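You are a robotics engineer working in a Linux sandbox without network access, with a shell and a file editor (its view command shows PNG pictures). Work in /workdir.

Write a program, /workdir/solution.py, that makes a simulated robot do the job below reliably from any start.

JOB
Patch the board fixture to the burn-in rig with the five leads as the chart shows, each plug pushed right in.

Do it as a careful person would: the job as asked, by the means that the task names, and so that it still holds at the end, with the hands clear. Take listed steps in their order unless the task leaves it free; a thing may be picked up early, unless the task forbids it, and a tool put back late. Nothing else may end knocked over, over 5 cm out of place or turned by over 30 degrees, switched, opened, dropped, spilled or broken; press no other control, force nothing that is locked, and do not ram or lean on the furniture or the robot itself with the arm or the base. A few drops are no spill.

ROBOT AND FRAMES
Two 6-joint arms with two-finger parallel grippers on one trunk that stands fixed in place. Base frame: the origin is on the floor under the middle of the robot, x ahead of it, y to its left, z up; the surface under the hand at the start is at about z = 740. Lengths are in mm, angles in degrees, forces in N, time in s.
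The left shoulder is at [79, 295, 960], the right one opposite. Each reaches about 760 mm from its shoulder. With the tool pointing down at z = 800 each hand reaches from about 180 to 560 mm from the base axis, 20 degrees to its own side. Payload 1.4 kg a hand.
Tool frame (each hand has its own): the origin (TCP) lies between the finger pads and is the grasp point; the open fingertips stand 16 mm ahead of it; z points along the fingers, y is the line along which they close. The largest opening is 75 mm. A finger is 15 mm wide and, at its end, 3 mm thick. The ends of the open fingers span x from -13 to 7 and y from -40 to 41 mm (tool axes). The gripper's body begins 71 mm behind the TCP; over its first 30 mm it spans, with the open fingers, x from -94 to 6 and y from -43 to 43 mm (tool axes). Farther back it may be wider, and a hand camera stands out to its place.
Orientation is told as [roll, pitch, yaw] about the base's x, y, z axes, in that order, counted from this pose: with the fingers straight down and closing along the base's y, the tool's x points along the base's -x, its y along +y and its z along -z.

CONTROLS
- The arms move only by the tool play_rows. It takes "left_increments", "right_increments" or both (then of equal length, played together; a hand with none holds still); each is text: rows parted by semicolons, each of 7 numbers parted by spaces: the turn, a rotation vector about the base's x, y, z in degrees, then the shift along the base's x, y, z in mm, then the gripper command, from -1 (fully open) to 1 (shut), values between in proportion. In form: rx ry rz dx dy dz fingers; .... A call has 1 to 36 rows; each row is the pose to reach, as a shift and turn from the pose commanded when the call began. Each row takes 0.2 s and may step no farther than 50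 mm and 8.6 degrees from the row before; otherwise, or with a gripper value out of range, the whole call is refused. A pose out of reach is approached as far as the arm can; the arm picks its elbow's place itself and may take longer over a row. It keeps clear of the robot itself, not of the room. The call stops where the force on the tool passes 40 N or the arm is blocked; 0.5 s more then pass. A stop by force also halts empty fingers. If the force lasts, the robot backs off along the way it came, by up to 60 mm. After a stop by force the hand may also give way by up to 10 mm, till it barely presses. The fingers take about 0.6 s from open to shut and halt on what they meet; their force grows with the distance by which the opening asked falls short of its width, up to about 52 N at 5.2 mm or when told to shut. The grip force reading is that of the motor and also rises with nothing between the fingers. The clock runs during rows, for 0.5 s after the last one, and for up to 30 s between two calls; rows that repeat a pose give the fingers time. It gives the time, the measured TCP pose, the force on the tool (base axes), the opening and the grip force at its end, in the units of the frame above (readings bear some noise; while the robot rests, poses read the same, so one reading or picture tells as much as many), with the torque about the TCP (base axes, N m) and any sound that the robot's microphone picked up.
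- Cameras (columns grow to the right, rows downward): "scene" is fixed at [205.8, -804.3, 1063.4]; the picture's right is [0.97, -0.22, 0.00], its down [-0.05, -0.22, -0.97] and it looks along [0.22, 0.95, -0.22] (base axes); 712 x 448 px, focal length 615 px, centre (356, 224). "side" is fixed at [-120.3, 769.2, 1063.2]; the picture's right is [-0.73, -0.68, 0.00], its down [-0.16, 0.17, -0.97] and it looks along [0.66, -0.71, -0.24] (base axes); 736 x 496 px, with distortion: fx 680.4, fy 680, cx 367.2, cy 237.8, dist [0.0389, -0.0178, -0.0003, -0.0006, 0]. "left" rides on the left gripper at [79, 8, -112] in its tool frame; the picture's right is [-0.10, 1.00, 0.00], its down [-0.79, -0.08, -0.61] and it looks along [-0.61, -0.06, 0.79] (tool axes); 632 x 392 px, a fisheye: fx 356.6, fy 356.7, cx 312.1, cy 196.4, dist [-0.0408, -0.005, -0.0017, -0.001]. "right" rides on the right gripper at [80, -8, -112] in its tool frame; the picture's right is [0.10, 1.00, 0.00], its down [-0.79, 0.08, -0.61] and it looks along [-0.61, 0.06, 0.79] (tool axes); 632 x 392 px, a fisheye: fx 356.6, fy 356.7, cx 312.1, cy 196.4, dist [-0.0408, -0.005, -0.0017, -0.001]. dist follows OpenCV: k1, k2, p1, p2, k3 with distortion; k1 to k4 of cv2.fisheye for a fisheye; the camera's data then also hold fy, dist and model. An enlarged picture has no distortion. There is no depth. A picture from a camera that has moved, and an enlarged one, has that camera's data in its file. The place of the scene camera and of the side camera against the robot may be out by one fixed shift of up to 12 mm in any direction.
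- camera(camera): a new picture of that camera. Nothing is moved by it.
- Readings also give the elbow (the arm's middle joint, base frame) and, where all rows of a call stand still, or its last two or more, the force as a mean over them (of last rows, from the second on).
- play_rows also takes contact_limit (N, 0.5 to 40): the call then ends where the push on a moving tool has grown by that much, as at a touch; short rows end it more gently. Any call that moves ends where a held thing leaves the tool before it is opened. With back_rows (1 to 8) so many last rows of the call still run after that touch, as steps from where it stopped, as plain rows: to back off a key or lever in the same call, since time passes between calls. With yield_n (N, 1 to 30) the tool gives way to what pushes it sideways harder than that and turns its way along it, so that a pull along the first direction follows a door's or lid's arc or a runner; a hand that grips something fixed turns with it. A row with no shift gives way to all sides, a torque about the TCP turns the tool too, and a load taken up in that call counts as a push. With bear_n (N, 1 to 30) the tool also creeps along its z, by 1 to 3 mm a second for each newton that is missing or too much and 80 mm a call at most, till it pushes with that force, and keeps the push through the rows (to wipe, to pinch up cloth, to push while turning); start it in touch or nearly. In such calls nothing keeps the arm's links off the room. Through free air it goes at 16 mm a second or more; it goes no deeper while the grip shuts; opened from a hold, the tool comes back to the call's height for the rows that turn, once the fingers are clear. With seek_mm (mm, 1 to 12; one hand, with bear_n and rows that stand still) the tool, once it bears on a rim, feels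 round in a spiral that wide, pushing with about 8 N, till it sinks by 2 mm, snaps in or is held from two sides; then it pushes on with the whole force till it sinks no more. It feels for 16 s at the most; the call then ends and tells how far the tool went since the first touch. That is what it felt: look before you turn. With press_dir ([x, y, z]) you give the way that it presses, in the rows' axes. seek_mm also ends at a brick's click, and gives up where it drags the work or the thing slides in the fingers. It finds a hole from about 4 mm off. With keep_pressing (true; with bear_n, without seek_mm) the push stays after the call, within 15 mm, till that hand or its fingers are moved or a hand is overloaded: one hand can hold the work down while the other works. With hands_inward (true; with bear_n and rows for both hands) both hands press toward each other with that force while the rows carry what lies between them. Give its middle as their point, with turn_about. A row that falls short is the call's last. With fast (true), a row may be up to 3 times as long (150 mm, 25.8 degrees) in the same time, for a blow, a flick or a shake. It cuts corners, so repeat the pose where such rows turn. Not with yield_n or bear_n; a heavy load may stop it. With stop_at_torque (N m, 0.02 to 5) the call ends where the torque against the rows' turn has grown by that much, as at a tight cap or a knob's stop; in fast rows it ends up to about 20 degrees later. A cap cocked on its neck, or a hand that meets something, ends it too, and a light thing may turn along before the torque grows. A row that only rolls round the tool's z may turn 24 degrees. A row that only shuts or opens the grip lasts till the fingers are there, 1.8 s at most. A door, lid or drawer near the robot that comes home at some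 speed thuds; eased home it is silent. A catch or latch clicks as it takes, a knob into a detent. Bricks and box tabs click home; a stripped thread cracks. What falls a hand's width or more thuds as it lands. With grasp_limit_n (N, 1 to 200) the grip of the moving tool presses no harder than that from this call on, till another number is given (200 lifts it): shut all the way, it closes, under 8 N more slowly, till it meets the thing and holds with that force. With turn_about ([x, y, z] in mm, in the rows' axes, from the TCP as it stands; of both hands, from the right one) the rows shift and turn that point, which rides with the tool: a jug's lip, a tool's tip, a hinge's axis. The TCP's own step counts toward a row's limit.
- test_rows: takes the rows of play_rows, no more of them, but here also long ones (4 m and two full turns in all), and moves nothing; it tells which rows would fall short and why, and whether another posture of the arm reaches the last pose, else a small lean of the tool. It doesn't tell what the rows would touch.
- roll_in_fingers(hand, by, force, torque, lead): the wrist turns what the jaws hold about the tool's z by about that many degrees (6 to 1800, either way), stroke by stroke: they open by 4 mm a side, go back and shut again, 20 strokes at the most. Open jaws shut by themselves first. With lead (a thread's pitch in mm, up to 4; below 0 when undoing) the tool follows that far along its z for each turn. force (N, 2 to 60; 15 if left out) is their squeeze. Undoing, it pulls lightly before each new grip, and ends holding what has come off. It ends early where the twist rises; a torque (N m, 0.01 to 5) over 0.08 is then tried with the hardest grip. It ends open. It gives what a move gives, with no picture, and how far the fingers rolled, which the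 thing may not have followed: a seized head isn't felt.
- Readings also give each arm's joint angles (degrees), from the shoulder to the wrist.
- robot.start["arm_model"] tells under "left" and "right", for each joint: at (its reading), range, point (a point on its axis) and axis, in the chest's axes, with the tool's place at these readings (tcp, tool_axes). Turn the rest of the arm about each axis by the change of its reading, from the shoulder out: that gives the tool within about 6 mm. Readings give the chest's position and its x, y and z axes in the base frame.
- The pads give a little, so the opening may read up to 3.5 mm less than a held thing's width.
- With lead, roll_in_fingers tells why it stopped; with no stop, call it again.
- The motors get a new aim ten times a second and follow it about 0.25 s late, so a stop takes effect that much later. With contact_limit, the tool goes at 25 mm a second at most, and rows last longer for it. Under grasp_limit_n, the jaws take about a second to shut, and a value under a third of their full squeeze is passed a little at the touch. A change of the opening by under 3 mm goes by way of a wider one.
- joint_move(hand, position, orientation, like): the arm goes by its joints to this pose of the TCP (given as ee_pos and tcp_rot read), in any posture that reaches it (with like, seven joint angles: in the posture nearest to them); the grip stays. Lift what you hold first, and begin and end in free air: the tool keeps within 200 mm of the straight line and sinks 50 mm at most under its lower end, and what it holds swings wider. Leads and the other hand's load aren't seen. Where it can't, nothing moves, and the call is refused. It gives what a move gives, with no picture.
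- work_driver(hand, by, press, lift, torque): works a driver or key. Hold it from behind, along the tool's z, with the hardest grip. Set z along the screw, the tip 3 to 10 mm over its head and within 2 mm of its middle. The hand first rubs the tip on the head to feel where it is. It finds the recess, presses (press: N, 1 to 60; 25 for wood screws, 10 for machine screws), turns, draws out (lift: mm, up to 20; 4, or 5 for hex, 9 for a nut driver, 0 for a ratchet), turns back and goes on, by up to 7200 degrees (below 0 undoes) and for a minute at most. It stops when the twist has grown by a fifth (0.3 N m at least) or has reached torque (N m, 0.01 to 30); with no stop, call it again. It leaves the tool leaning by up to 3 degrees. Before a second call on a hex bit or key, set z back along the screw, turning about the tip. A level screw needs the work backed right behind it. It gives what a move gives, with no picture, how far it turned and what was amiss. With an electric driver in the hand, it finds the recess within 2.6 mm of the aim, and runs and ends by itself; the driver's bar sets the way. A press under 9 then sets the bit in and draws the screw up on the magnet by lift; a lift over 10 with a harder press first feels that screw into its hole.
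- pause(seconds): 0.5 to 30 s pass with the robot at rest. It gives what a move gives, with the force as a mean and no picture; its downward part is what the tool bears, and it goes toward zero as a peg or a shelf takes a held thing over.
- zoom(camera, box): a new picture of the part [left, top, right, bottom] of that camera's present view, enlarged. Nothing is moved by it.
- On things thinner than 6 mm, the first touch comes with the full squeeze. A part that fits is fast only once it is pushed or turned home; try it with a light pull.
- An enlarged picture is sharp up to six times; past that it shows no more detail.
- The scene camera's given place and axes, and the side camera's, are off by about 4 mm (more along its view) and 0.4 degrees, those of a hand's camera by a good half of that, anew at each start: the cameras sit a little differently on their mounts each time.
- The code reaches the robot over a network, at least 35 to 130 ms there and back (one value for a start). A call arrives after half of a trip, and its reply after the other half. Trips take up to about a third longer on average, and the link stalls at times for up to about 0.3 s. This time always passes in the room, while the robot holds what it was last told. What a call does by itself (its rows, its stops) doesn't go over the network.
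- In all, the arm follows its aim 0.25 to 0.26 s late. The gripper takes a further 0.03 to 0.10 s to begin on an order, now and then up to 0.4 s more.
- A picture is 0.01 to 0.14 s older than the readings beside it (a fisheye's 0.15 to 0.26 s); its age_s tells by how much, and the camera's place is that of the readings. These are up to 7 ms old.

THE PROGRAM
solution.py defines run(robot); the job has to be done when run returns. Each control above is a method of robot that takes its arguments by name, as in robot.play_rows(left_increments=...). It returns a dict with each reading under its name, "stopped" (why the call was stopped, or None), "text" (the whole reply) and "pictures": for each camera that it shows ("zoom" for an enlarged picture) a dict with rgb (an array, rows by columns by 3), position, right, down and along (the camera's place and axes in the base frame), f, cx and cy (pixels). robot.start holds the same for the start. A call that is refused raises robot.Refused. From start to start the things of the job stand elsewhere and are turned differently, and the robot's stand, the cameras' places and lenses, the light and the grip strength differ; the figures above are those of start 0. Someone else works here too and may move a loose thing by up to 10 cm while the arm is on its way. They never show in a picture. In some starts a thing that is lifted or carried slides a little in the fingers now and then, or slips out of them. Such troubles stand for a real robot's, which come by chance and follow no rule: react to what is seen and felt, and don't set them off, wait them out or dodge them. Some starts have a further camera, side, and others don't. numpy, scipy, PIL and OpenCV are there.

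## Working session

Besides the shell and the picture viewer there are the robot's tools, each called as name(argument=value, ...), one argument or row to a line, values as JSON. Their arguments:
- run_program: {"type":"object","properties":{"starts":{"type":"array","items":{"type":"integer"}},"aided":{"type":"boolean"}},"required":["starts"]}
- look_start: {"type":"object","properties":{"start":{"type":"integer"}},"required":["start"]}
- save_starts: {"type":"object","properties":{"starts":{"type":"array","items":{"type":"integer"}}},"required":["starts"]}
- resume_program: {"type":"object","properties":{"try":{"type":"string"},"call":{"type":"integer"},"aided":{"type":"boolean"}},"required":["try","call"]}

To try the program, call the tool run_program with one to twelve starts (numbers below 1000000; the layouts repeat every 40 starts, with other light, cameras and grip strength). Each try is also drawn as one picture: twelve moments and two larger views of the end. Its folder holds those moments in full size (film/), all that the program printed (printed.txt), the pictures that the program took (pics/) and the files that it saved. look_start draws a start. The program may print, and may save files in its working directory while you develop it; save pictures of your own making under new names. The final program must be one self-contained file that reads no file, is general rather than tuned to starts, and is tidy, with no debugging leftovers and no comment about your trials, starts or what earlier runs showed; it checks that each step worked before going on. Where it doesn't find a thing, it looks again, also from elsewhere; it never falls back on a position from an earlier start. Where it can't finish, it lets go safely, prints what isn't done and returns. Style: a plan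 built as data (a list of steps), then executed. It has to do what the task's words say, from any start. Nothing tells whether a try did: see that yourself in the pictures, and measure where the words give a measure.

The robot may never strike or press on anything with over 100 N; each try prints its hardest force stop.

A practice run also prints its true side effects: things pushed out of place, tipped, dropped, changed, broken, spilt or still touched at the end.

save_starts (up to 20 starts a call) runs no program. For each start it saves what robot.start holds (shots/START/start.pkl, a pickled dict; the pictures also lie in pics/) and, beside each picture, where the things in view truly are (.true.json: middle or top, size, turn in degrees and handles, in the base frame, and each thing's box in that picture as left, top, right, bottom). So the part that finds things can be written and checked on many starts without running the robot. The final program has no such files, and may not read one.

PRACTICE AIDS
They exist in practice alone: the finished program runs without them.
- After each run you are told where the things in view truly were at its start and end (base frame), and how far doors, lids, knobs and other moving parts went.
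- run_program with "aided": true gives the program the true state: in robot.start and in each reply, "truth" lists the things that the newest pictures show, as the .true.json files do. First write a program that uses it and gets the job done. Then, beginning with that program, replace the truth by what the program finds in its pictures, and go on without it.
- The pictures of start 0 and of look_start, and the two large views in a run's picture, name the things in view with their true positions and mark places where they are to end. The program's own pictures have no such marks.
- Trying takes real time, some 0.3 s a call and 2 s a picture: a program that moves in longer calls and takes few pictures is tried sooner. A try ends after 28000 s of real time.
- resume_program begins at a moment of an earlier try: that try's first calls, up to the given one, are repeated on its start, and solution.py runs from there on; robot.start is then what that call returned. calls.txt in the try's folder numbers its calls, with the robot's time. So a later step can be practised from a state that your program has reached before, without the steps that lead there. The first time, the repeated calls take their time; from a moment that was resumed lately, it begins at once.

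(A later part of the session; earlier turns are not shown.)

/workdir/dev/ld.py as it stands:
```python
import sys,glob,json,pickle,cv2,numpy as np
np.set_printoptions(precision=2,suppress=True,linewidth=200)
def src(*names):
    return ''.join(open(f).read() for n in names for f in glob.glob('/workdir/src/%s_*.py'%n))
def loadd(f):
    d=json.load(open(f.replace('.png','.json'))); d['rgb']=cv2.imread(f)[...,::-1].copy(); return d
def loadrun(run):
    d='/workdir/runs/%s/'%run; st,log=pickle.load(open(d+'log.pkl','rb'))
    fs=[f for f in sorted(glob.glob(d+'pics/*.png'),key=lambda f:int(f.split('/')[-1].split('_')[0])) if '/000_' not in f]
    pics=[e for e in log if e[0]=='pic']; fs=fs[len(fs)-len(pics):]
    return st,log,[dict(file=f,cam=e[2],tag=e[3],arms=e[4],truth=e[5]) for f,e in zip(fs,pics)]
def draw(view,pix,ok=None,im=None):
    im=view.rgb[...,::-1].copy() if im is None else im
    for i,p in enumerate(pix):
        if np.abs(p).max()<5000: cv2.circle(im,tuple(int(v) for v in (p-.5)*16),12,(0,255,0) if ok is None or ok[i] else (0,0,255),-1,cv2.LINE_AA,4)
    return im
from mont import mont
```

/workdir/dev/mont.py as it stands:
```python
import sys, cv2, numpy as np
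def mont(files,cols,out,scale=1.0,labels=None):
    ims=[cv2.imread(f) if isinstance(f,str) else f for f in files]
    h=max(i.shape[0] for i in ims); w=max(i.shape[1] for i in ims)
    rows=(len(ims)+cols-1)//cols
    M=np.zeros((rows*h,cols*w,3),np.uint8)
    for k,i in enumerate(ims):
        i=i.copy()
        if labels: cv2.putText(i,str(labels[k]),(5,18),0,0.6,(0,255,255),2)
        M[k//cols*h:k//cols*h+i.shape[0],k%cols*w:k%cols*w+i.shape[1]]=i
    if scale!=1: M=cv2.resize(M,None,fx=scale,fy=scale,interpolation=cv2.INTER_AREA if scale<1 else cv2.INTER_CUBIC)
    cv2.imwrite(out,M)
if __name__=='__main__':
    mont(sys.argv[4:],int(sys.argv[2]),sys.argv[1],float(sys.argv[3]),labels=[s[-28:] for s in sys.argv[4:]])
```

run_program(
  starts=[0],
  aided=true,
)

```text
start 0: the program crashed; ended at 248 s after 132 calls; force stops 1, the hardest at 43 N; side effects: patch white lead is still touched; picture: runs/014_start0/film.png
truly, at the start (base frame, mm): red lead middle [262.0, -232.0, 743.0]; red plug middle [327.0, -152.0, 746.0], turned -66.0 degrees; red plug middle [288.0, -132.0, 746.0], turned -58.0 degrees; black lead middle [560.0, 399.0, 743.0]; black plug middle [537.0, 298.0, 746.0], turned -119.0 degrees; black plug middle [497.0, 317.0, 746.0], turned -109.0 degrees; yellow lead middle [214.0, 323.0, 743.0]; yellow plug middle [278.0, 242.0, 746.0], turned -52.0 degrees; yellow plug middle [238.0, 222.0, 746.0], turned -113.0 degrees; blue lead middle [415.0, 331.0, 743.0]; blue plug middle [410.0, 228.0, 746.0], turned -99.0 degrees; blue plug middle [367.0, 239.0, 746.0], turned -132.0 degrees; white lead middle [466.0, -233.0, 743.0]; white plug middle [530.0, -151.0, 746.0], turned -85.0 degrees; white plug middle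 [491.0, -132.0, 746.0], turned -81.0 degrees
truly, at the end (base frame, mm): red lead middle [262.0, -232.0, 743.0]; red plug middle [327.0, -152.0, 746.0], turned -66.0 degrees; red plug middle [288.0, -132.0, 746.0], turned -58.0 degrees; black lead middle [560.0, 399.0, 743.0]; black plug middle [537.0, 298.0, 746.0], turned -119.0 degrees; black plug middle [497.0, 317.0, 746.0], turned -109.0 degrees; yellow lead middle [214.0, 323.0, 743.0]; yellow plug middle [278.0, 242.0, 746.0], turned -52.0 degrees; yellow plug middle [238.0, 222.0, 746.0], turned -113.0 degrees; blue lead middle [415.0, 331.0, 743.0]; blue plug middle [410.0, 228.0, 746.0], turned -99.0 degrees; blue plug middle [367.0, 239.0, 746.0], turned -132.0 degrees; white lead middle [386.0, 221.0, 1019.0]; white plug middle [368.0, 226.0, 990.0], turned 49.0 degrees; white plug middle [386.0, 219.0, 870.0], turned -28.0 degrees; patch chart middle [714.0, 32.0, 873.0], turned -77.0 degrees
nd out of reach, approached as far as the arm can']
  STOP call 107 None ['right hand out of reach, approached as far as the arm can']
   tip [135.63, -36.77, 107.64] tilt [37.5  3.6] sh 0.00 0.64 inhand [-5.8  1.9 19.3] F [0.7 0.3 1. ] truth []
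F 0
   tip [135.76, -36.73, 107.73] tilt [37.6  3.7] sh 0.00 0.55 inhand [-5.7  1.8 19.4] F [1.  0.4 0.5] truth []
F 2
   tip [134.76, -31.76, 98.6] tilt [36.8  4.6] sh 0.52 0.64 inhand [-6.   1.6 19.2] F [-0.  -3.8  0.1] truth []
F 4
   tip [136.45, -30.19, 95.03] tilt [35.7  5.3] sh 0.66 0.60 inhand [-6.   1.4 19.1] F [ 0.6 -3.7  1.2] truth []
F 6
   tip [134.0, -27.23, 91.85] tilt [34.8  5.8] sh 0.55 0.65 inhand [-5.9  1.4 19.1] F [ 1.6 -3.8  2.7] truth []
F 8
   tip [134.6, -24.27, 87.09] tilt [34.2  6. ] sh 0.53 0.69 inhand [-5.7  1.5 19.4] F [ 2.2 -4.   3.4] truth []
F 10
   tip [133.38, -21.48, 83.28] tilt [33.4  6.2] sh 0.60 0.73 inhand [-5.8  1.5 19.4] F [ 3.1 -3.8  4.4] truth []
F 12
   tip [130.91, -19.59, 79.1] tilt [32.6  7. ] sh 0.63 0.49 inhand [-5.8  1.5 19.4] F [ 3.1 -3.8  5.3] truth []
F 14
   tip [129.51, -15.92, 76.42] tilt [31.8  8. ] sh 0.59 0.49 inhand [-5.2  1.9 19.9] F [ 4.1 -3.3  7. ] truth []
F 17
   tip [128.19, -13.49, 73.52] tilt [31.2  6.4] sh 0.56 0.60 inhand [-5.3  1.9 19.8] F [ 4.3 -3.7  8.8] truth []
F 20
   tip [126.78, -8.96, 71.16] tilt [30.5  6.7] sh 0.64 0.58 inhand [-5.5  1.7 19.8] F [ 5.2 -4.3 10.9] truth []
  STOP call 130 None ['right hand out of reach, approached as far as the arm can']
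   tip [214.09, -84.02, 150.41] tilt [41.2  4.8] sh 0.00 0.11 inhand [-4.8  1.  20.4] F [2.3 2.2 0.6] truth []
Traceback (most recent call last):
  File "solution.py", line 852, in run
    insert_test(b,bench,R,bench.fixture,kf,c,20)
    ~~~~~~~~~~~^^^^^^^^^^^^^^^^^^^^^^^^^^^^^^^^^
  File "solution.py", line 841, in insert_test
    b.fingers(a,26); b.move(a,a.pose.moved(-a.pose.R[:,2]*40)); DBG['tag']='after'; b.look(a,[S+UP*50,S-UP*10]); print(tinfo(c),S)
                     ~~~~~~^^^^^^^^^^^^^^^^^^^^^^^^^^^^^^^^^^^
  File "solution.py", line 310, in move
    path = self.line(arm, *poses, step=step)
  File "solution.py", line 304, in line
    raise Trouble(f"the {arm.name} hand cannot reach {pose.p.round()}")
<run_path>.Trouble: the right hand cannot reach [403. 200. 906.]
```

```bash
cd /workdir; head -58 runs/014_start0/printed.txt | cut -c1-220; python - <<'EOF'
import sys; sys.path.insert(0,'dev')
from ld import *
st,log,pics=loadrun('014_start0')
P=[p for p in pics if p['tag'] not in('survey',None)][5:21]
mont([cv2.resize(cv2.imread(p['file']),None,fx=.55,fy=.55,interpolation=cv2.INTER_AREA) for p in P],4,'dev/m1.png',1,[p['file'][-13:]+str(p['tag'][0]) for p in P])
EOF
```

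```text
True [ 1.2 -1.  -1.2]
True [ 0.1 -1.5 -1.6]
skip right 45
resid [2.9 3.  3.3 3.1 3.6 1.9 3.3 3.4 3.8 3.5 3.6 3.8 3.8]
fix [410.3  80.2 771. ] 2.020418043259295 gap [101.8   0.   25.1]
left [-2.3 -0.2  0.2  0.4 -0.6 -1.1  0.1  0.6]
right [ 0.5 -0.7  0.5 -3.  -0.4  2.7  0.1  0.5]
pick err [1.2 1.2 6.3]
width 10.9
pred [320.   0. 960.] [([334.0, 8.0, 959.0], 3), ([325.0, 12.0, 1320.0], 179)]
seen [341.5  17.4 961.2] [  2.8   0.  -56.9] 0.92 truth [333.  10. 960.] in tool [-37.9  11.9  61.3]
seen [338.9  18.2 960.9] [  0.6   2.9 -56.9] 0.80 truth [332.  11. 961.] in tool [-10.9  -0.2  27.7]
seen [347.8  10.8 961.7] [  2.3   0.8 -56.9] 0.82 truth [340.   4. 961.] in tool [-5.   2.4 16.1]
width 16.0
held [-2.1 -1.  19.8] [74.9  1.4 66.2] 0.3090909090909091 truth [-4.8 -9.6  7.5]
pred [320.   0. 960.] [([364.0, -8.0, 1244.0], 69), ([246.0, -41.0, 1092.0], 49)]
seen [ 249.9  -42.7 1099.3] [  0.7  -0.9 -57. ] 0.25 truth [ 246.  -41. 1092.] in tool [-43.5  -4.7  60.9]
seen [ 250.1  -42.1 1093.4] [  0.6   0.1 -57. ] 0.37 truth [ 246.  -41. 1093.] in tool [-8.3  1.  34.1]
seen [ 259.9  -31.6 1094.1] [  0.8   0.1 -57. ] 0.32 truth [ 246.  -41. 1093.] in tool [-5.4  0.2 20.1]
width 15.2
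held [-5.3  1.  19.5] [79.9  0.  60.2] 0.3090909090909091 truth [5.4 3.4 7.8]
   tip [3.48, 2.6, 17.71] tilt [0.  1.6] sh 0.77 0.15 inhand [-2.  -1.  19.6] F [-0.4 -0.3  0.2] truth [(array([-13.9,  -6.9,  27.9]), 3)]
   tip [-1.09, 1.07, 6.92] tilt [-0.   0.8] sh 0.75 0.18 inhand [-2.1 -1.2 19.4] F [-0.6 -0.2 -0.3] truth [(array([-16.9,  -5.9,  16.9]), 4)]
   tip [-4.43, -1.87, 4.39] tilt [-1.3  0.1] sh 0.73 0.24 inhand [-1.7 -1.1 19.2] F [-1.1 -0.2 -0.2] truth [(array([-20.9,  -6.9,  14.9]), 4)]
   tip [0.68, -0.68, 1.44] tilt [-1.2  1.5] sh 0.68 0.24 inhand [-1.  -1.6 19.3] F [ 1.6 -0.8  0.7] truth [(array([-15.9,  -8.9,  12.9]), 4)]
F 0
   tip [-4.47, -3.65, 1.72] tilt [-1.6  3.4] sh 0.22 0.27 inhand [-1.  -2.1 19.2] F [0.8 0.3 0.5] truth [(array([-15.9,  -8.9,  11.9]), 4)]
F 2
   tip [-7.07, -4.85, -2.38] tilt [-1.6  4.3] sh 0.15 0.35 inhand [-1.9 -2.2 19.2] F [0.4 0.  0.8] truth [(array([-18.9,  -6.9,   8.9]), 4)]
F 4
   tip [-13.27, -6.53, -18.06] tilt [-3.3  3.7] sh 0.09 0.36 inhand [-1.5 -2.3 19.1] F [-0.3 -0.1  3.6] truth [(array([-22.9,  -3.9,  -0.1]), 3)]
F 6
   tip [-12.91, -5.0, -18.44] tilt [-2.4  3.8] sh 0.17 0.35 inhand [-0.9 -2.2 19.1] F [-4.3 -0.3 10.7] truth [(array([-21.9,  -3.9,  -0.1]), 3)]
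   tip [-13.53, -4.95, -18.27] tilt [-2.3  3.8] sh 0.14 0.31 inhand [-0.8 -2.1 18.8] F [-4.3 -0.3 10.7] truth [(array([-21.9,  -3.9,  -0.1]), 3)]
   tip [-17.82, -6.65, -9.9] tilt [-1.7  4.4] sh 0.18 0.25 inhand [-0.4 -2.1 19.1] F [-1.9  0.   3. ] truth [(array([-21.9,  -4.9,  -0.1]), 3)]
[([469.0, -14.0, 845.0], 6), ([426.0, -153.0, 943.0], 48)] [515.9 -24.1 796.1]
  STOP call 94 stopped in row 13 (left hand): the force on the tool passed its limit at 43 N (the readings are from after the stop); the commanded pose is now the measured one []
   tip [96.73, 111.04, 112.53] tilt [21.   6.8] sh 0.00 0.04 inhand [-5.   1.7 19.7] F [-0.2 -0.2 -0.2] truth []
   tip [134.3, 62.34, 111.17] tilt [23.1  6.6] sh 0.00 0.09 inhand [-4.9  2.3 19.7] F [ 0.9 -1.2  0.9] truth []
   tip [142.8, 5.21, 108.6] tilt [23.1  6.6] sh 0.00 0.49 inhand [-5.7  1.9 19.3] F [-1.2  1.9  0.2] truth []
  STOP call 106 None ['right hand out of reach, approached as far as the arm can']
  STOP call 107 None ['right hand out of reach, approached as far as the arm can']
   tip [135.63, -36.77, 107.64] tilt [37.5  3.6] sh 0.00 0.64 inhand [-5.8  1.9 19.3] F [0.7 0.3 1. ] truth []
F 0
   tip [135.76, -36.73, 107.73] tilt [37.6  3.7] sh 0.00 0.55 inhand [-5.7  1.8 19.4] F [1.  0.4 0.5] truth []
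F 2
   tip [134.76, -31.76, 98.6] tilt [36.8  4.6] sh 0.52 0.64 inhand [-6.   1.6 19.2] F [-0.  -3.8  0.1] truth []
F 4
   tip [136.45, -30.19, 95.03] tilt [35.7  5.3] sh 0.66 0.60 inhand [-6.   1.4 19.1] F [ 0.6 -3.7  1.2] truth []
F 6
   tip [134.0, -27.23, 91.85] tilt [34.8  5.8] sh 0.55 0.65 inhand [-5.9  1.4 19.1] F [ 1.6 -3.8  2.7] truth []
F 8
   tip [134.6, -24.27, 87.09] tilt [34.2  6. ] sh 0.53 0.69 inhand [-5.7  1.5 19.4] F [ 2.2 -4.   3.4] truth []
F 10
   tip [133.38, -21.48, 83.28] tilt [33.4  6.2] sh 0.60 0.73 inhand [-5.8  1.5 19.4] F [ 3.1 -3.8  4.4] truth []
F 12
   tip [130.91, -19.59, 79.1] tilt [32.6  7. ] sh 0.63 0.49 inhand [-5.8  1.5 19.4] F [ 3.1 -3.8  5.3] truth []
F 14
```

View /workdir/dev/m1.png

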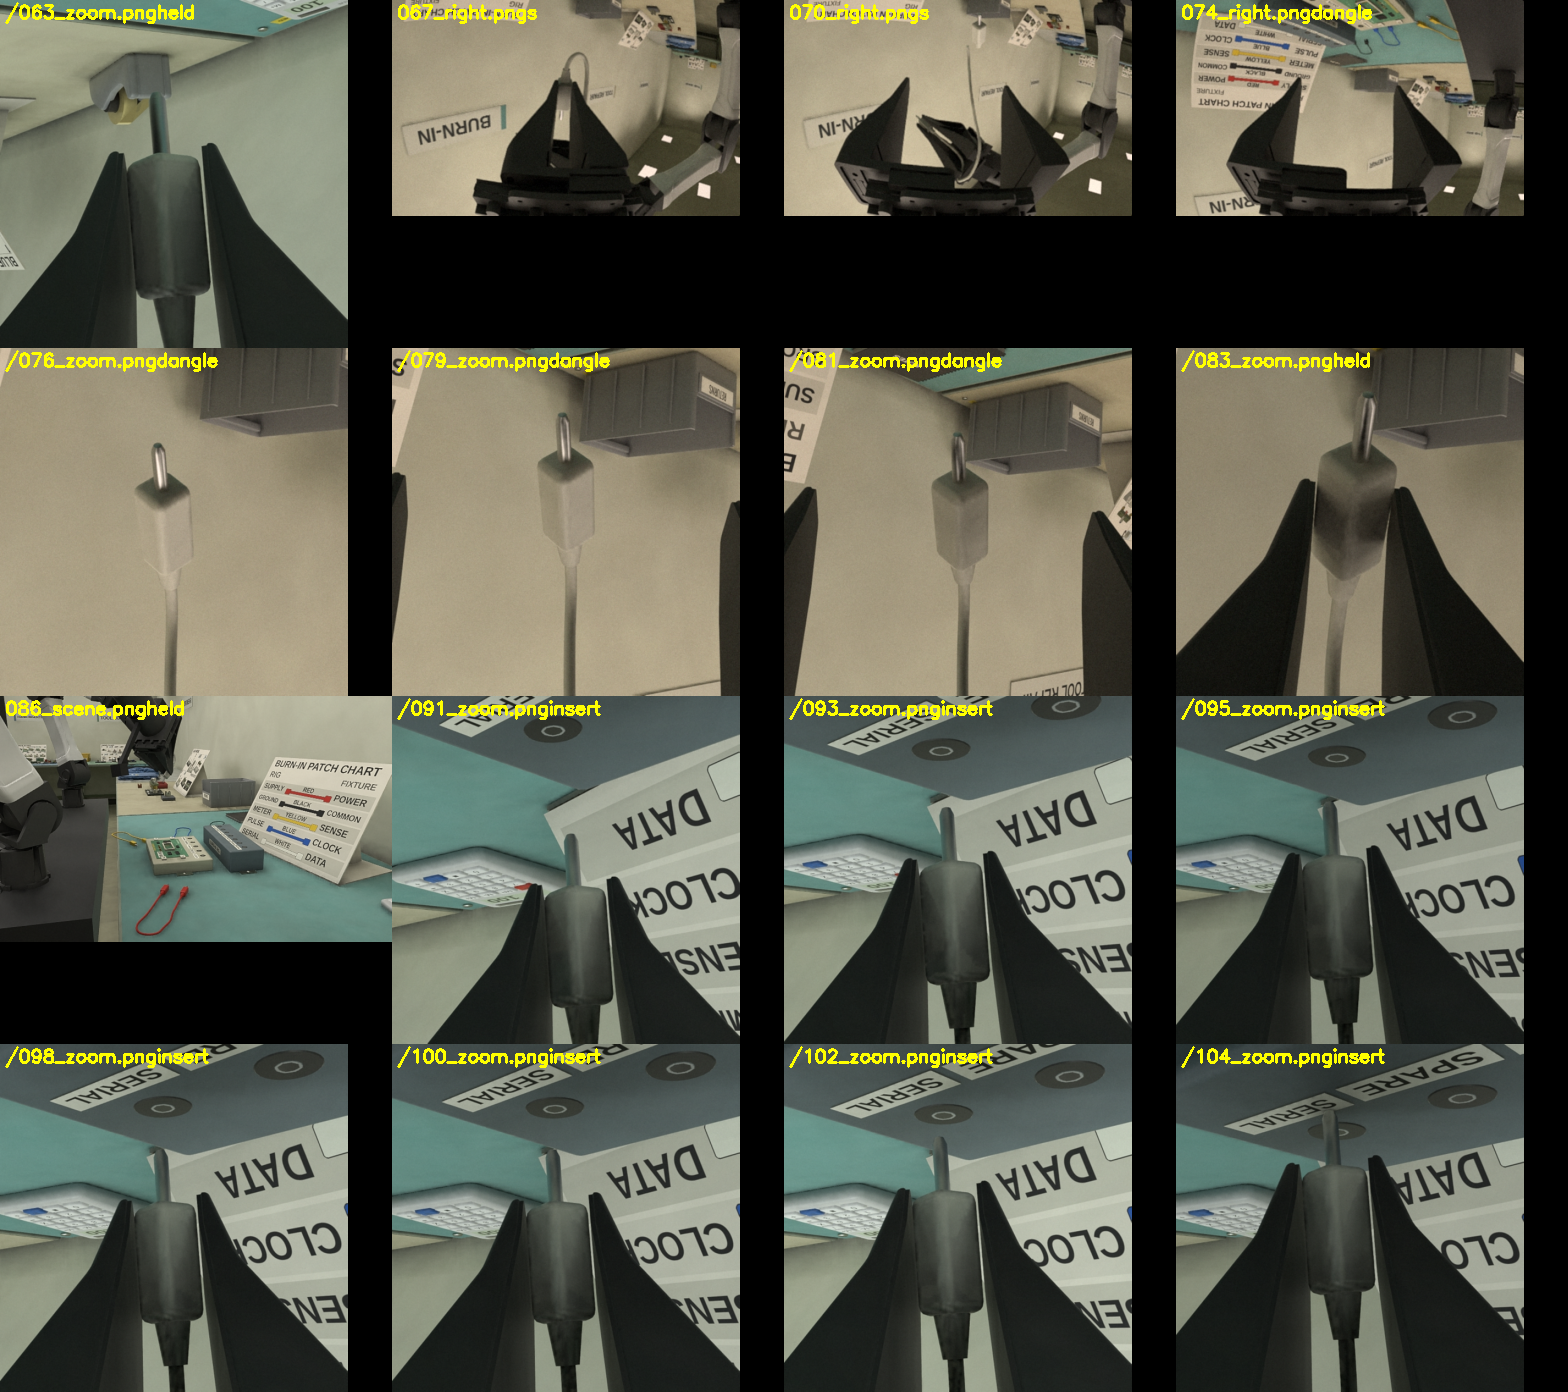

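```bash
cd /workdir; ls; wc -l src/* dev/*; cat src/a_geom.py src/b_arm.py
```

```text
dev
pics
runs
shots
solution.py
src
start0
     135 src/a_geom.py
     213 src/b_arm.py
     191 src/c_board.py
     128 src/d_site.py
      64 src/e_plug.py
      18 dev/an4.py
      61 dev/ba0.py
    4058 dev/cal.pkl
      32 dev/cam.py
      18 dev/dbg.py
      21 dev/e1.py
      22 dev/e2.py
      22 dev/e3.py
      39 dev/e4.py
      16 dev/e5.py
      19 dev/e6.py
      16 dev/e7.py
     105 dev/j0.py
      35 dev/kin.py
      17 dev/ld.py
      26 dev/lib0.py
   10850 dev/m1.png
    8648 dev/m2.png
       2 dev/mk.sh
      14 dev/mont.py
      53 dev/mot0.py
      15 dev/plot.py
       9 dev/t1.py
      26 dev/t10.py
      28 dev/t11.py
      19 dev/t12.py
      25 dev/t13.py
      16 dev/t2.py
      27 dev/t3.py
      25 dev/t4.py
      15 dev/t5.py
       7 dev/t6.py
      14 dev/t7.py
      15 dev/t8.py
      19 dev/t9.py
       6 dev/ut.py
   25089 total
import itertools

import cv2
import numpy as np
from scipy import ndimage
from scipy.optimize import least_squares
from scipy.spatial.transform import Rotation

HANDS = ("left", "right")
UP = np.array([0.0, 0.0, 1.0])
TOOL_DOWN = np.diag([-1.0, 1.0, -1.0])


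class Trouble(Exception):
    """A step did not work out."""


# ---------------------------------------------------------------- geometry

def rot(vector):
    """Matrix of a rotation vector in degrees."""
    return cv2.Rodrigues(np.radians(np.asarray(vector, float)))[0]


def unrot(matrix):
    return Rotation.from_matrix(matrix).as_rotvec(degrees=True)


def unit(vector):
    vector = np.asarray(vector, float)
    return vector / np.maximum(np.linalg.norm(vector, axis=-1, keepdims=True), 1e-9)


def norm(vector):
    return float(np.linalg.norm(vector))


def wrap(angle):
    return (angle + 180.0) % 360.0 - 180.0


def heading(vector):
    return float(np.degrees(np.arctan2(vector[1], vector[0])))


def level(yaw):
    return rot([0, 0, yaw])[:, 0]


def slanted(yaw, slant):
    """Tool axes with the fingers raised by slant from straight down toward yaw."""
    return rot([0, 0, yaw]) @ rot([0, -slant, 0]) @ TOOL_DOWN


class Pose:
    """A frame: its origin p and its axes R (as columns) in the parent frame."""

    def __init__(self, p, R):
        self.p, self.R = np.array(p, float), np.array(R, float)

    def __matmul__(self, other):
        return Pose(self.p + self.R @ other.p, self.R @ other.R)

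    def inverse(self):
        return Pose(-self.R.T @ self.p, self.R.T)

    def out(self, points):
        return np.asarray(points, float) @ self.R.T + self.p

    def into(self, points):
        return (np.asarray(points, float) - self.p) @ self.R

    def moved(self, shift, turn=(0, 0, 0)):
        return Pose(self.p + shift, rot(turn) @ self.R)

    def toward(self, other, share):
        return self.moved(share * (other.p - self.p), share * unrot(other.R @ self.R.T))


class View:
    """A picture with its lens and the camera's pose."""

    def __init__(self, picture):
        axes = np.array([picture["right"], picture["down"], picture["along"]], float).T
        self.told = self.pose = Pose(picture["position"], Rotation.from_matrix(axes).as_matrix())
        self.focal = np.array([picture["f"], picture.get("fy", picture["f"])], float)
        self.centre = np.array([picture["cx"], picture["cy"]], float)
        self.dist = np.array(picture["dist"], float) if picture.get("model") == "fisheye" else None
        self.rgb = np.ascontiguousarray(picture["rgb"])
        self.size = np.array(self.rgb.shape[1::-1])

    def _bend(self, angle):
        return 1 + sum(k * angle ** (2 * i + 2) for i, k in enumerate(self.dist))

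    def pixels(self, local):
        """Pixels of points given in the camera's frame."""
        flat, depth = local[..., :2], local[..., 2:]
        if self.dist is None:
            return flat / np.maximum(depth, 1e-3) * self.focal + self.centre
        radius = np.maximum(np.linalg.norm(flat, axis=-1, keepdims=True), 1e-9)
        angle = np.minimum(np.arctan2(radius, depth), 1.5)
        return flat / radius * angle * self._bend(angle) * self.focal + self.centre

    def project(self, points):
        return self.pixels(self.pose.into(points))

    def rays(self, pixels):
        """Unit directions of pixels in the camera's frame."""
        flat = (np.asarray(pixels, float) - self.centre) / self.focal
        if self.dist is None:
            return unit(np.concatenate([flat, np.ones_like(flat[..., :1])], -1))
        angle = radius = np.linalg.norm(flat, axis=-1, keepdims=True)
        for _ in range(6):
            angle = radius / self._bend(angle)
        return np.concatenate([unit(flat) * np.sin(angle), np.cos(angle)], -1)

    def on_height(self, pixels, z):
        ray = self.rays(pixels) @ self.pose.R.T
        return self.pose.p + ray * (z - self.pose.p[2]) / np.minimum(ray[..., 2:], -1e-3)

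    def inside(self, pixels, margin=2):
        return ((pixels > margin) & (pixels < self.size - margin)).all(-1)

    def smooth(self, sigma):
        return cv2.GaussianBlur(self.rgb.astype(np.float32), (0, 0), sigma)


def sample(image, pixels):
    """Values of an image at fractional pixels."""
    pixels = np.asarray(pixels, np.float32) - 0.5
    grid = pixels.reshape(-1, pixels.shape[-2], 2)
    values = cv2.remap(image, grid, None, cv2.INTER_LINEAR, borderMode=cv2.BORDER_REPLICATE)
    return values.reshape(pixels.shape[:-1] + image.shape[2:])


# ---------------------------------------------------------------- arms

JOINT_STIFFNESS = np.array([80.0, 80.0, 80.0, 10.0, 10.0, 10.0])   # N m per radian
SHAKE = np.array([0.45, 0.75, -0.95, 1.1, -0.85, 0.7])             # degrees lost to friction


class Arm:
    """Kinematics of one arm, its last readings and the pose it was last told."""

    REAL_JOINTS = [0, 1, 3, 4, 5, 6]
    # Errors in degrees: six joint offsets, and sag per N m of the large and the wrist joints.
    ERROR_PRIOR = np.r_[np.zeros(6), 0.1, 0.3]
    ERROR_SPREAD = np.r_[[2.5] * 6, 0.04, 0.15]

    def __init__(self, start, name):
        model = start["arm_model"][name]
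        chest = Pose(start["chest position"], np.array(start["chest axes"]).T)
        self.name, self.side = name, 1 if name == "left" else -1
        self.zero = np.array(model["at"])[self.REAL_JOINTS]
        self.limits = np.array(model["range"])[self.REAL_JOINTS]
        self.points = chest.out(model["point"])[self.REAL_JOINTS]
        self.axes = unit(np.array(model["axis"])[self.REAL_JOINTS] @ chest.R.T)
        tool_axes = Rotation.from_matrix(np.array(model["tool_axes"]).T).as_matrix()
        self.home = chest @ Pose(model["tcp"], tool_axes)
        self.read(start)
        self.aim, self.grip = self.solve(self.told, self.joints)[0], -1.0
        self.fisheye = View(start["pictures"][name])
        self.mount = self.told_mount = self.told.inverse() @ self.fisheye.told
        self.errors = self.ERROR_PRIOR.copy()

    def read(self, reply):
        turn = Rotation.from_euler("xyz", reply[self.name + "_tcp_rot"], degrees=True)
        self.told = Pose(reply[self.name + "_ee_pos"], turn.as_matrix() @ TOOL_DOWN)
        self.joints = np.array(reply[self.name + "_joint angles"])[self.REAL_JOINTS]
        self.width = reply[self.name + "_width"]
        self.force = np.array(reply.get(self.name + "_mean force", reply[self.name + "_ft_force"]))

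    def chain(self, joints):
        """The tool's pose, and a point and the axis of each joint."""
        R, t, points, axes = np.eye(3), np.zeros(3), [], []
        for point, axis, angle in zip(self.points, self.axes, joints - self.zero):
            points.append(R @ point + t)
            axes.append(R @ axis)
            R = R @ rot(axis * angle)
            t = points[-1] - R @ point
        return Pose(t, R) @ self.home, np.array(points), np.array(axes)

    def tool(self, joints):
        return self.chain(joints)[0]

    def solve(self, pose, joints=None):
        """Joint angles for a pose and the room left to the nearest limit (below 0: no reach)."""
        if joints is None:
            joints = np.array([-heading(pose.p - self.points[0]), 20, 100, 0, 90, 0])
        joints = np.array(joints, float)
        for _ in range(40):
            tool, points, axes = self.chain(joints)
            miss = np.r_[pose.p - tool.p, 200 * np.radians(unrot(pose.R @ tool.R.T))]
            if norm(miss) < 0.03:
                return joints, min((joints - self.limits[:, 0]).min(),
                                   (self.limits[:, 1] - joints).min())
            jac = np.c_[np.cross(axes, tool.p - points), 200 * axes].T
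            step = np.degrees(np.linalg.solve(jac.T @ jac + 30 * np.eye(6), jac.T @ miss))
            joints += step * min(1, 25 / max(np.abs(step).max(), 1e-9))
        return joints, -norm(miss)

    def weight_torques(self, joints):
        """Rough torques of the links' weight, in two columns: large joints and wrist joints."""
        tool, points, axes = self.chain(joints)
        loads = ((1, 14, points[1:3].mean(0)), (2, 10, points[2:4].mean(0)), (4, 7, points[4]),
                 (5, 9, tool.out([-44, 0, -110])))
        torques = np.zeros(6)
        for last, weight, centre in loads:
            torques[:last + 1] -= weight * np.cross(axes, centre - points)[:last + 1, 2] / 1000
        return torques[:, None] * np.repeat(np.eye(2), 3, 0)

    def bend(self, joints):
        """How far the joints truly stand from their readings."""
        return self.errors[:6] + self.weight_torques(joints) @ self.errors[6:]

    def true_tool(self, joints):
        return self.tool(joints + self.bend(joints))

    def joints_for(self, pose, near=None):
        """Readings at which the tool truly has this pose, and the room left to the limits."""
        joints, room = self.solve(pose, near)
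        return joints - self.bend(joints), room

    @property
    def pose(self):
        return self.true_tool(self.solve(self.told, self.joints)[0])

    @property
    def aimed(self):
        return self.true_tool(self.aim)

    def pushing(self, joints, point, force):
        """The aim at which the soft joints make a point of the tool exert a force."""
        tool, points, axes = self.chain(joints)
        torques = np.cross(axes, tool.out(point) - points) @ force / 1000
        return joints + np.degrees(torques / JOINT_STIFFNESS)


class Body:
    """Moves the arms along joint paths and takes pictures."""

    def __init__(self, robot):
        self.robot, self.stopped = robot, None
        self.arms = [Arm(robot.start, name) for name in HANDS]

    def other(self, arm):
        return self.arms[arm is self.arms[0]]

    def _rows(self, before, after):
        """Splits a step of both arms' joints till it fits into rows."""
        for arm, a, b in zip(self.arms, before, after):
            start, end = arm.tool(a), arm.tool(b)
            if norm(end.p - start.p) > 47 or norm(unrot(end.R @ start.R.T)) > 8 or norm(b - a) > 12:
                middle = (before + after) / 2
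                return self._rows(before, middle) + self._rows(middle, after)
        return [after]

    def play(self, paths, **options):
        """Plays joint paths {arm: [joints, ...]} together; true if they ran to their end."""
        count = max(len(path) for path in paths.values())
        full = [[arm.aim] + list(paths.get(arm, [])) for arm in self.arms]
        steps = np.array([path + path[-1:] * (count + 1 - len(path)) for path in full]).swapaxes(0, 1)
        rows = [row for a, b in zip(steps, steps[1:]) for row in self._rows(a, b)]
        for first in range(0, len(rows), 36):
            texts = {}
            for i, arm in enumerate(self.arms):
                if arm in paths:
                    base, lines = arm.tool(arm.aim), []
                    for row in rows[first:first + 36]:
                        arm.aim, tool = row[i], arm.tool(row[i])
                        numbers = (*unrot(tool.R @ base.R.T), *(tool.p - base.p), arm.grip)
                        lines.append(" ".join(f"{n:.3f}" for n in numbers))
                    texts[arm.name + "_increments"] = ";".join(lines)
            reply = self.call("play_rows", **texts, **options)
            self.stopped = reply["stopped"]
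            if self.stopped:
                for arm in paths:
                    arm.aim = arm.solve(arm.told, arm.joints)[0]
                return False
        return True

    def call(self, control, **arguments):
        reply = getattr(self.robot, control)(**arguments)
        for arm in self.arms:
            arm.read(reply)
        return reply

    @staticmethod
    def settling(joints, size=1.0):
        """A dying shake that works the joints' friction off."""
        swings = [joints + SHAKE * size * a * (-1) ** i for i, a in enumerate(np.linspace(1.5, 0.6, 6))]
        return [q for swing in swings for q in (swing, swing)] + [joints, joints]

    @staticmethod
    def line(arm, *poses, step=30.0):
        """The joint path along straight lines from the present aim through the poses."""
        start, joints, path = arm.aimed, arm.aim, []
        for pose in poses:
            length = max(norm(pose.p - start.p), 4.5 * norm(unrot(pose.R @ start.R.T)))
            count = int(length / step) + 1
            for k in range(count):
                joints, room = arm.joints_for(start.toward(pose, (k + 1) / count), joints)
                if room < 0:
                    raise Trouble(f"the {arm.name} hand cannot reach {pose.p.round()}")
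                path.append(joints)
            start = pose
        return path

    def move(self, arm, *poses, step=30.0, settle=False):
        path = self.line(arm, *poses, step=step)
        return self.play({arm: path + (self.settling(path[-1]) if settle else path[-1:])})

    def travel(self, goals):
        """Takes hands {arm: pose} through free air by their joints."""
        paths = {}
        for arm, pose in goals.items():
            joints, room = arm.joints_for(pose)
            if room < 0:
                raise Trouble(f"the {arm.name} hand cannot reach {pose.p.round()}")
            paths[arm] = [joints, joints]
        return self.play(paths)

    def fingers(self, arm, opening, rows=5):
        arm.grip = float(np.clip(1 - 2 * opening / 75, -1, 1))
        self.play({arm: [arm.aim] * rows})

    def picture(self, name, box=None):
        if box is None:
            return self.robot.camera(camera=name)["pictures"][name]
        return self.robot.zoom(camera=name, box=box)["pictures"]["zoom"]

    def look(self, arm, points=None):
        """A picture of the hand's camera, enlarged round these points if there are any."""
        camera, box = arm.pose @ arm.mount, None
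        if points is not None:
            local = camera.into(points)
            flat = np.clip(local[:, :2] / np.maximum(local[:, 2:], 1), [-1.1, -0.8], [1.1, 0.8])
            middle, half = (flat.max(0) + flat.min(0)) / 2, max(np.ptp(flat, axis=0).max() / 2, 0.1)
            ends = arm.fisheye.pixels(np.c_[middle + [[-half, 0], [half, 0]], np.ones(2)])
            row = np.clip(ends[:, 1].mean(), 12, arm.fisheye.size[1] - 12)
            left, right = np.clip(ends[:, 0], 0, arm.fisheye.size[0])
            box = [int(left), int(row - 12), int(right), int(row + 12)]
        view = View(self.picture(arm.name, box))
        arm.told = view.told @ arm.told_mount.inverse()
        view.pose = arm.pose @ arm.mount
        return view
```

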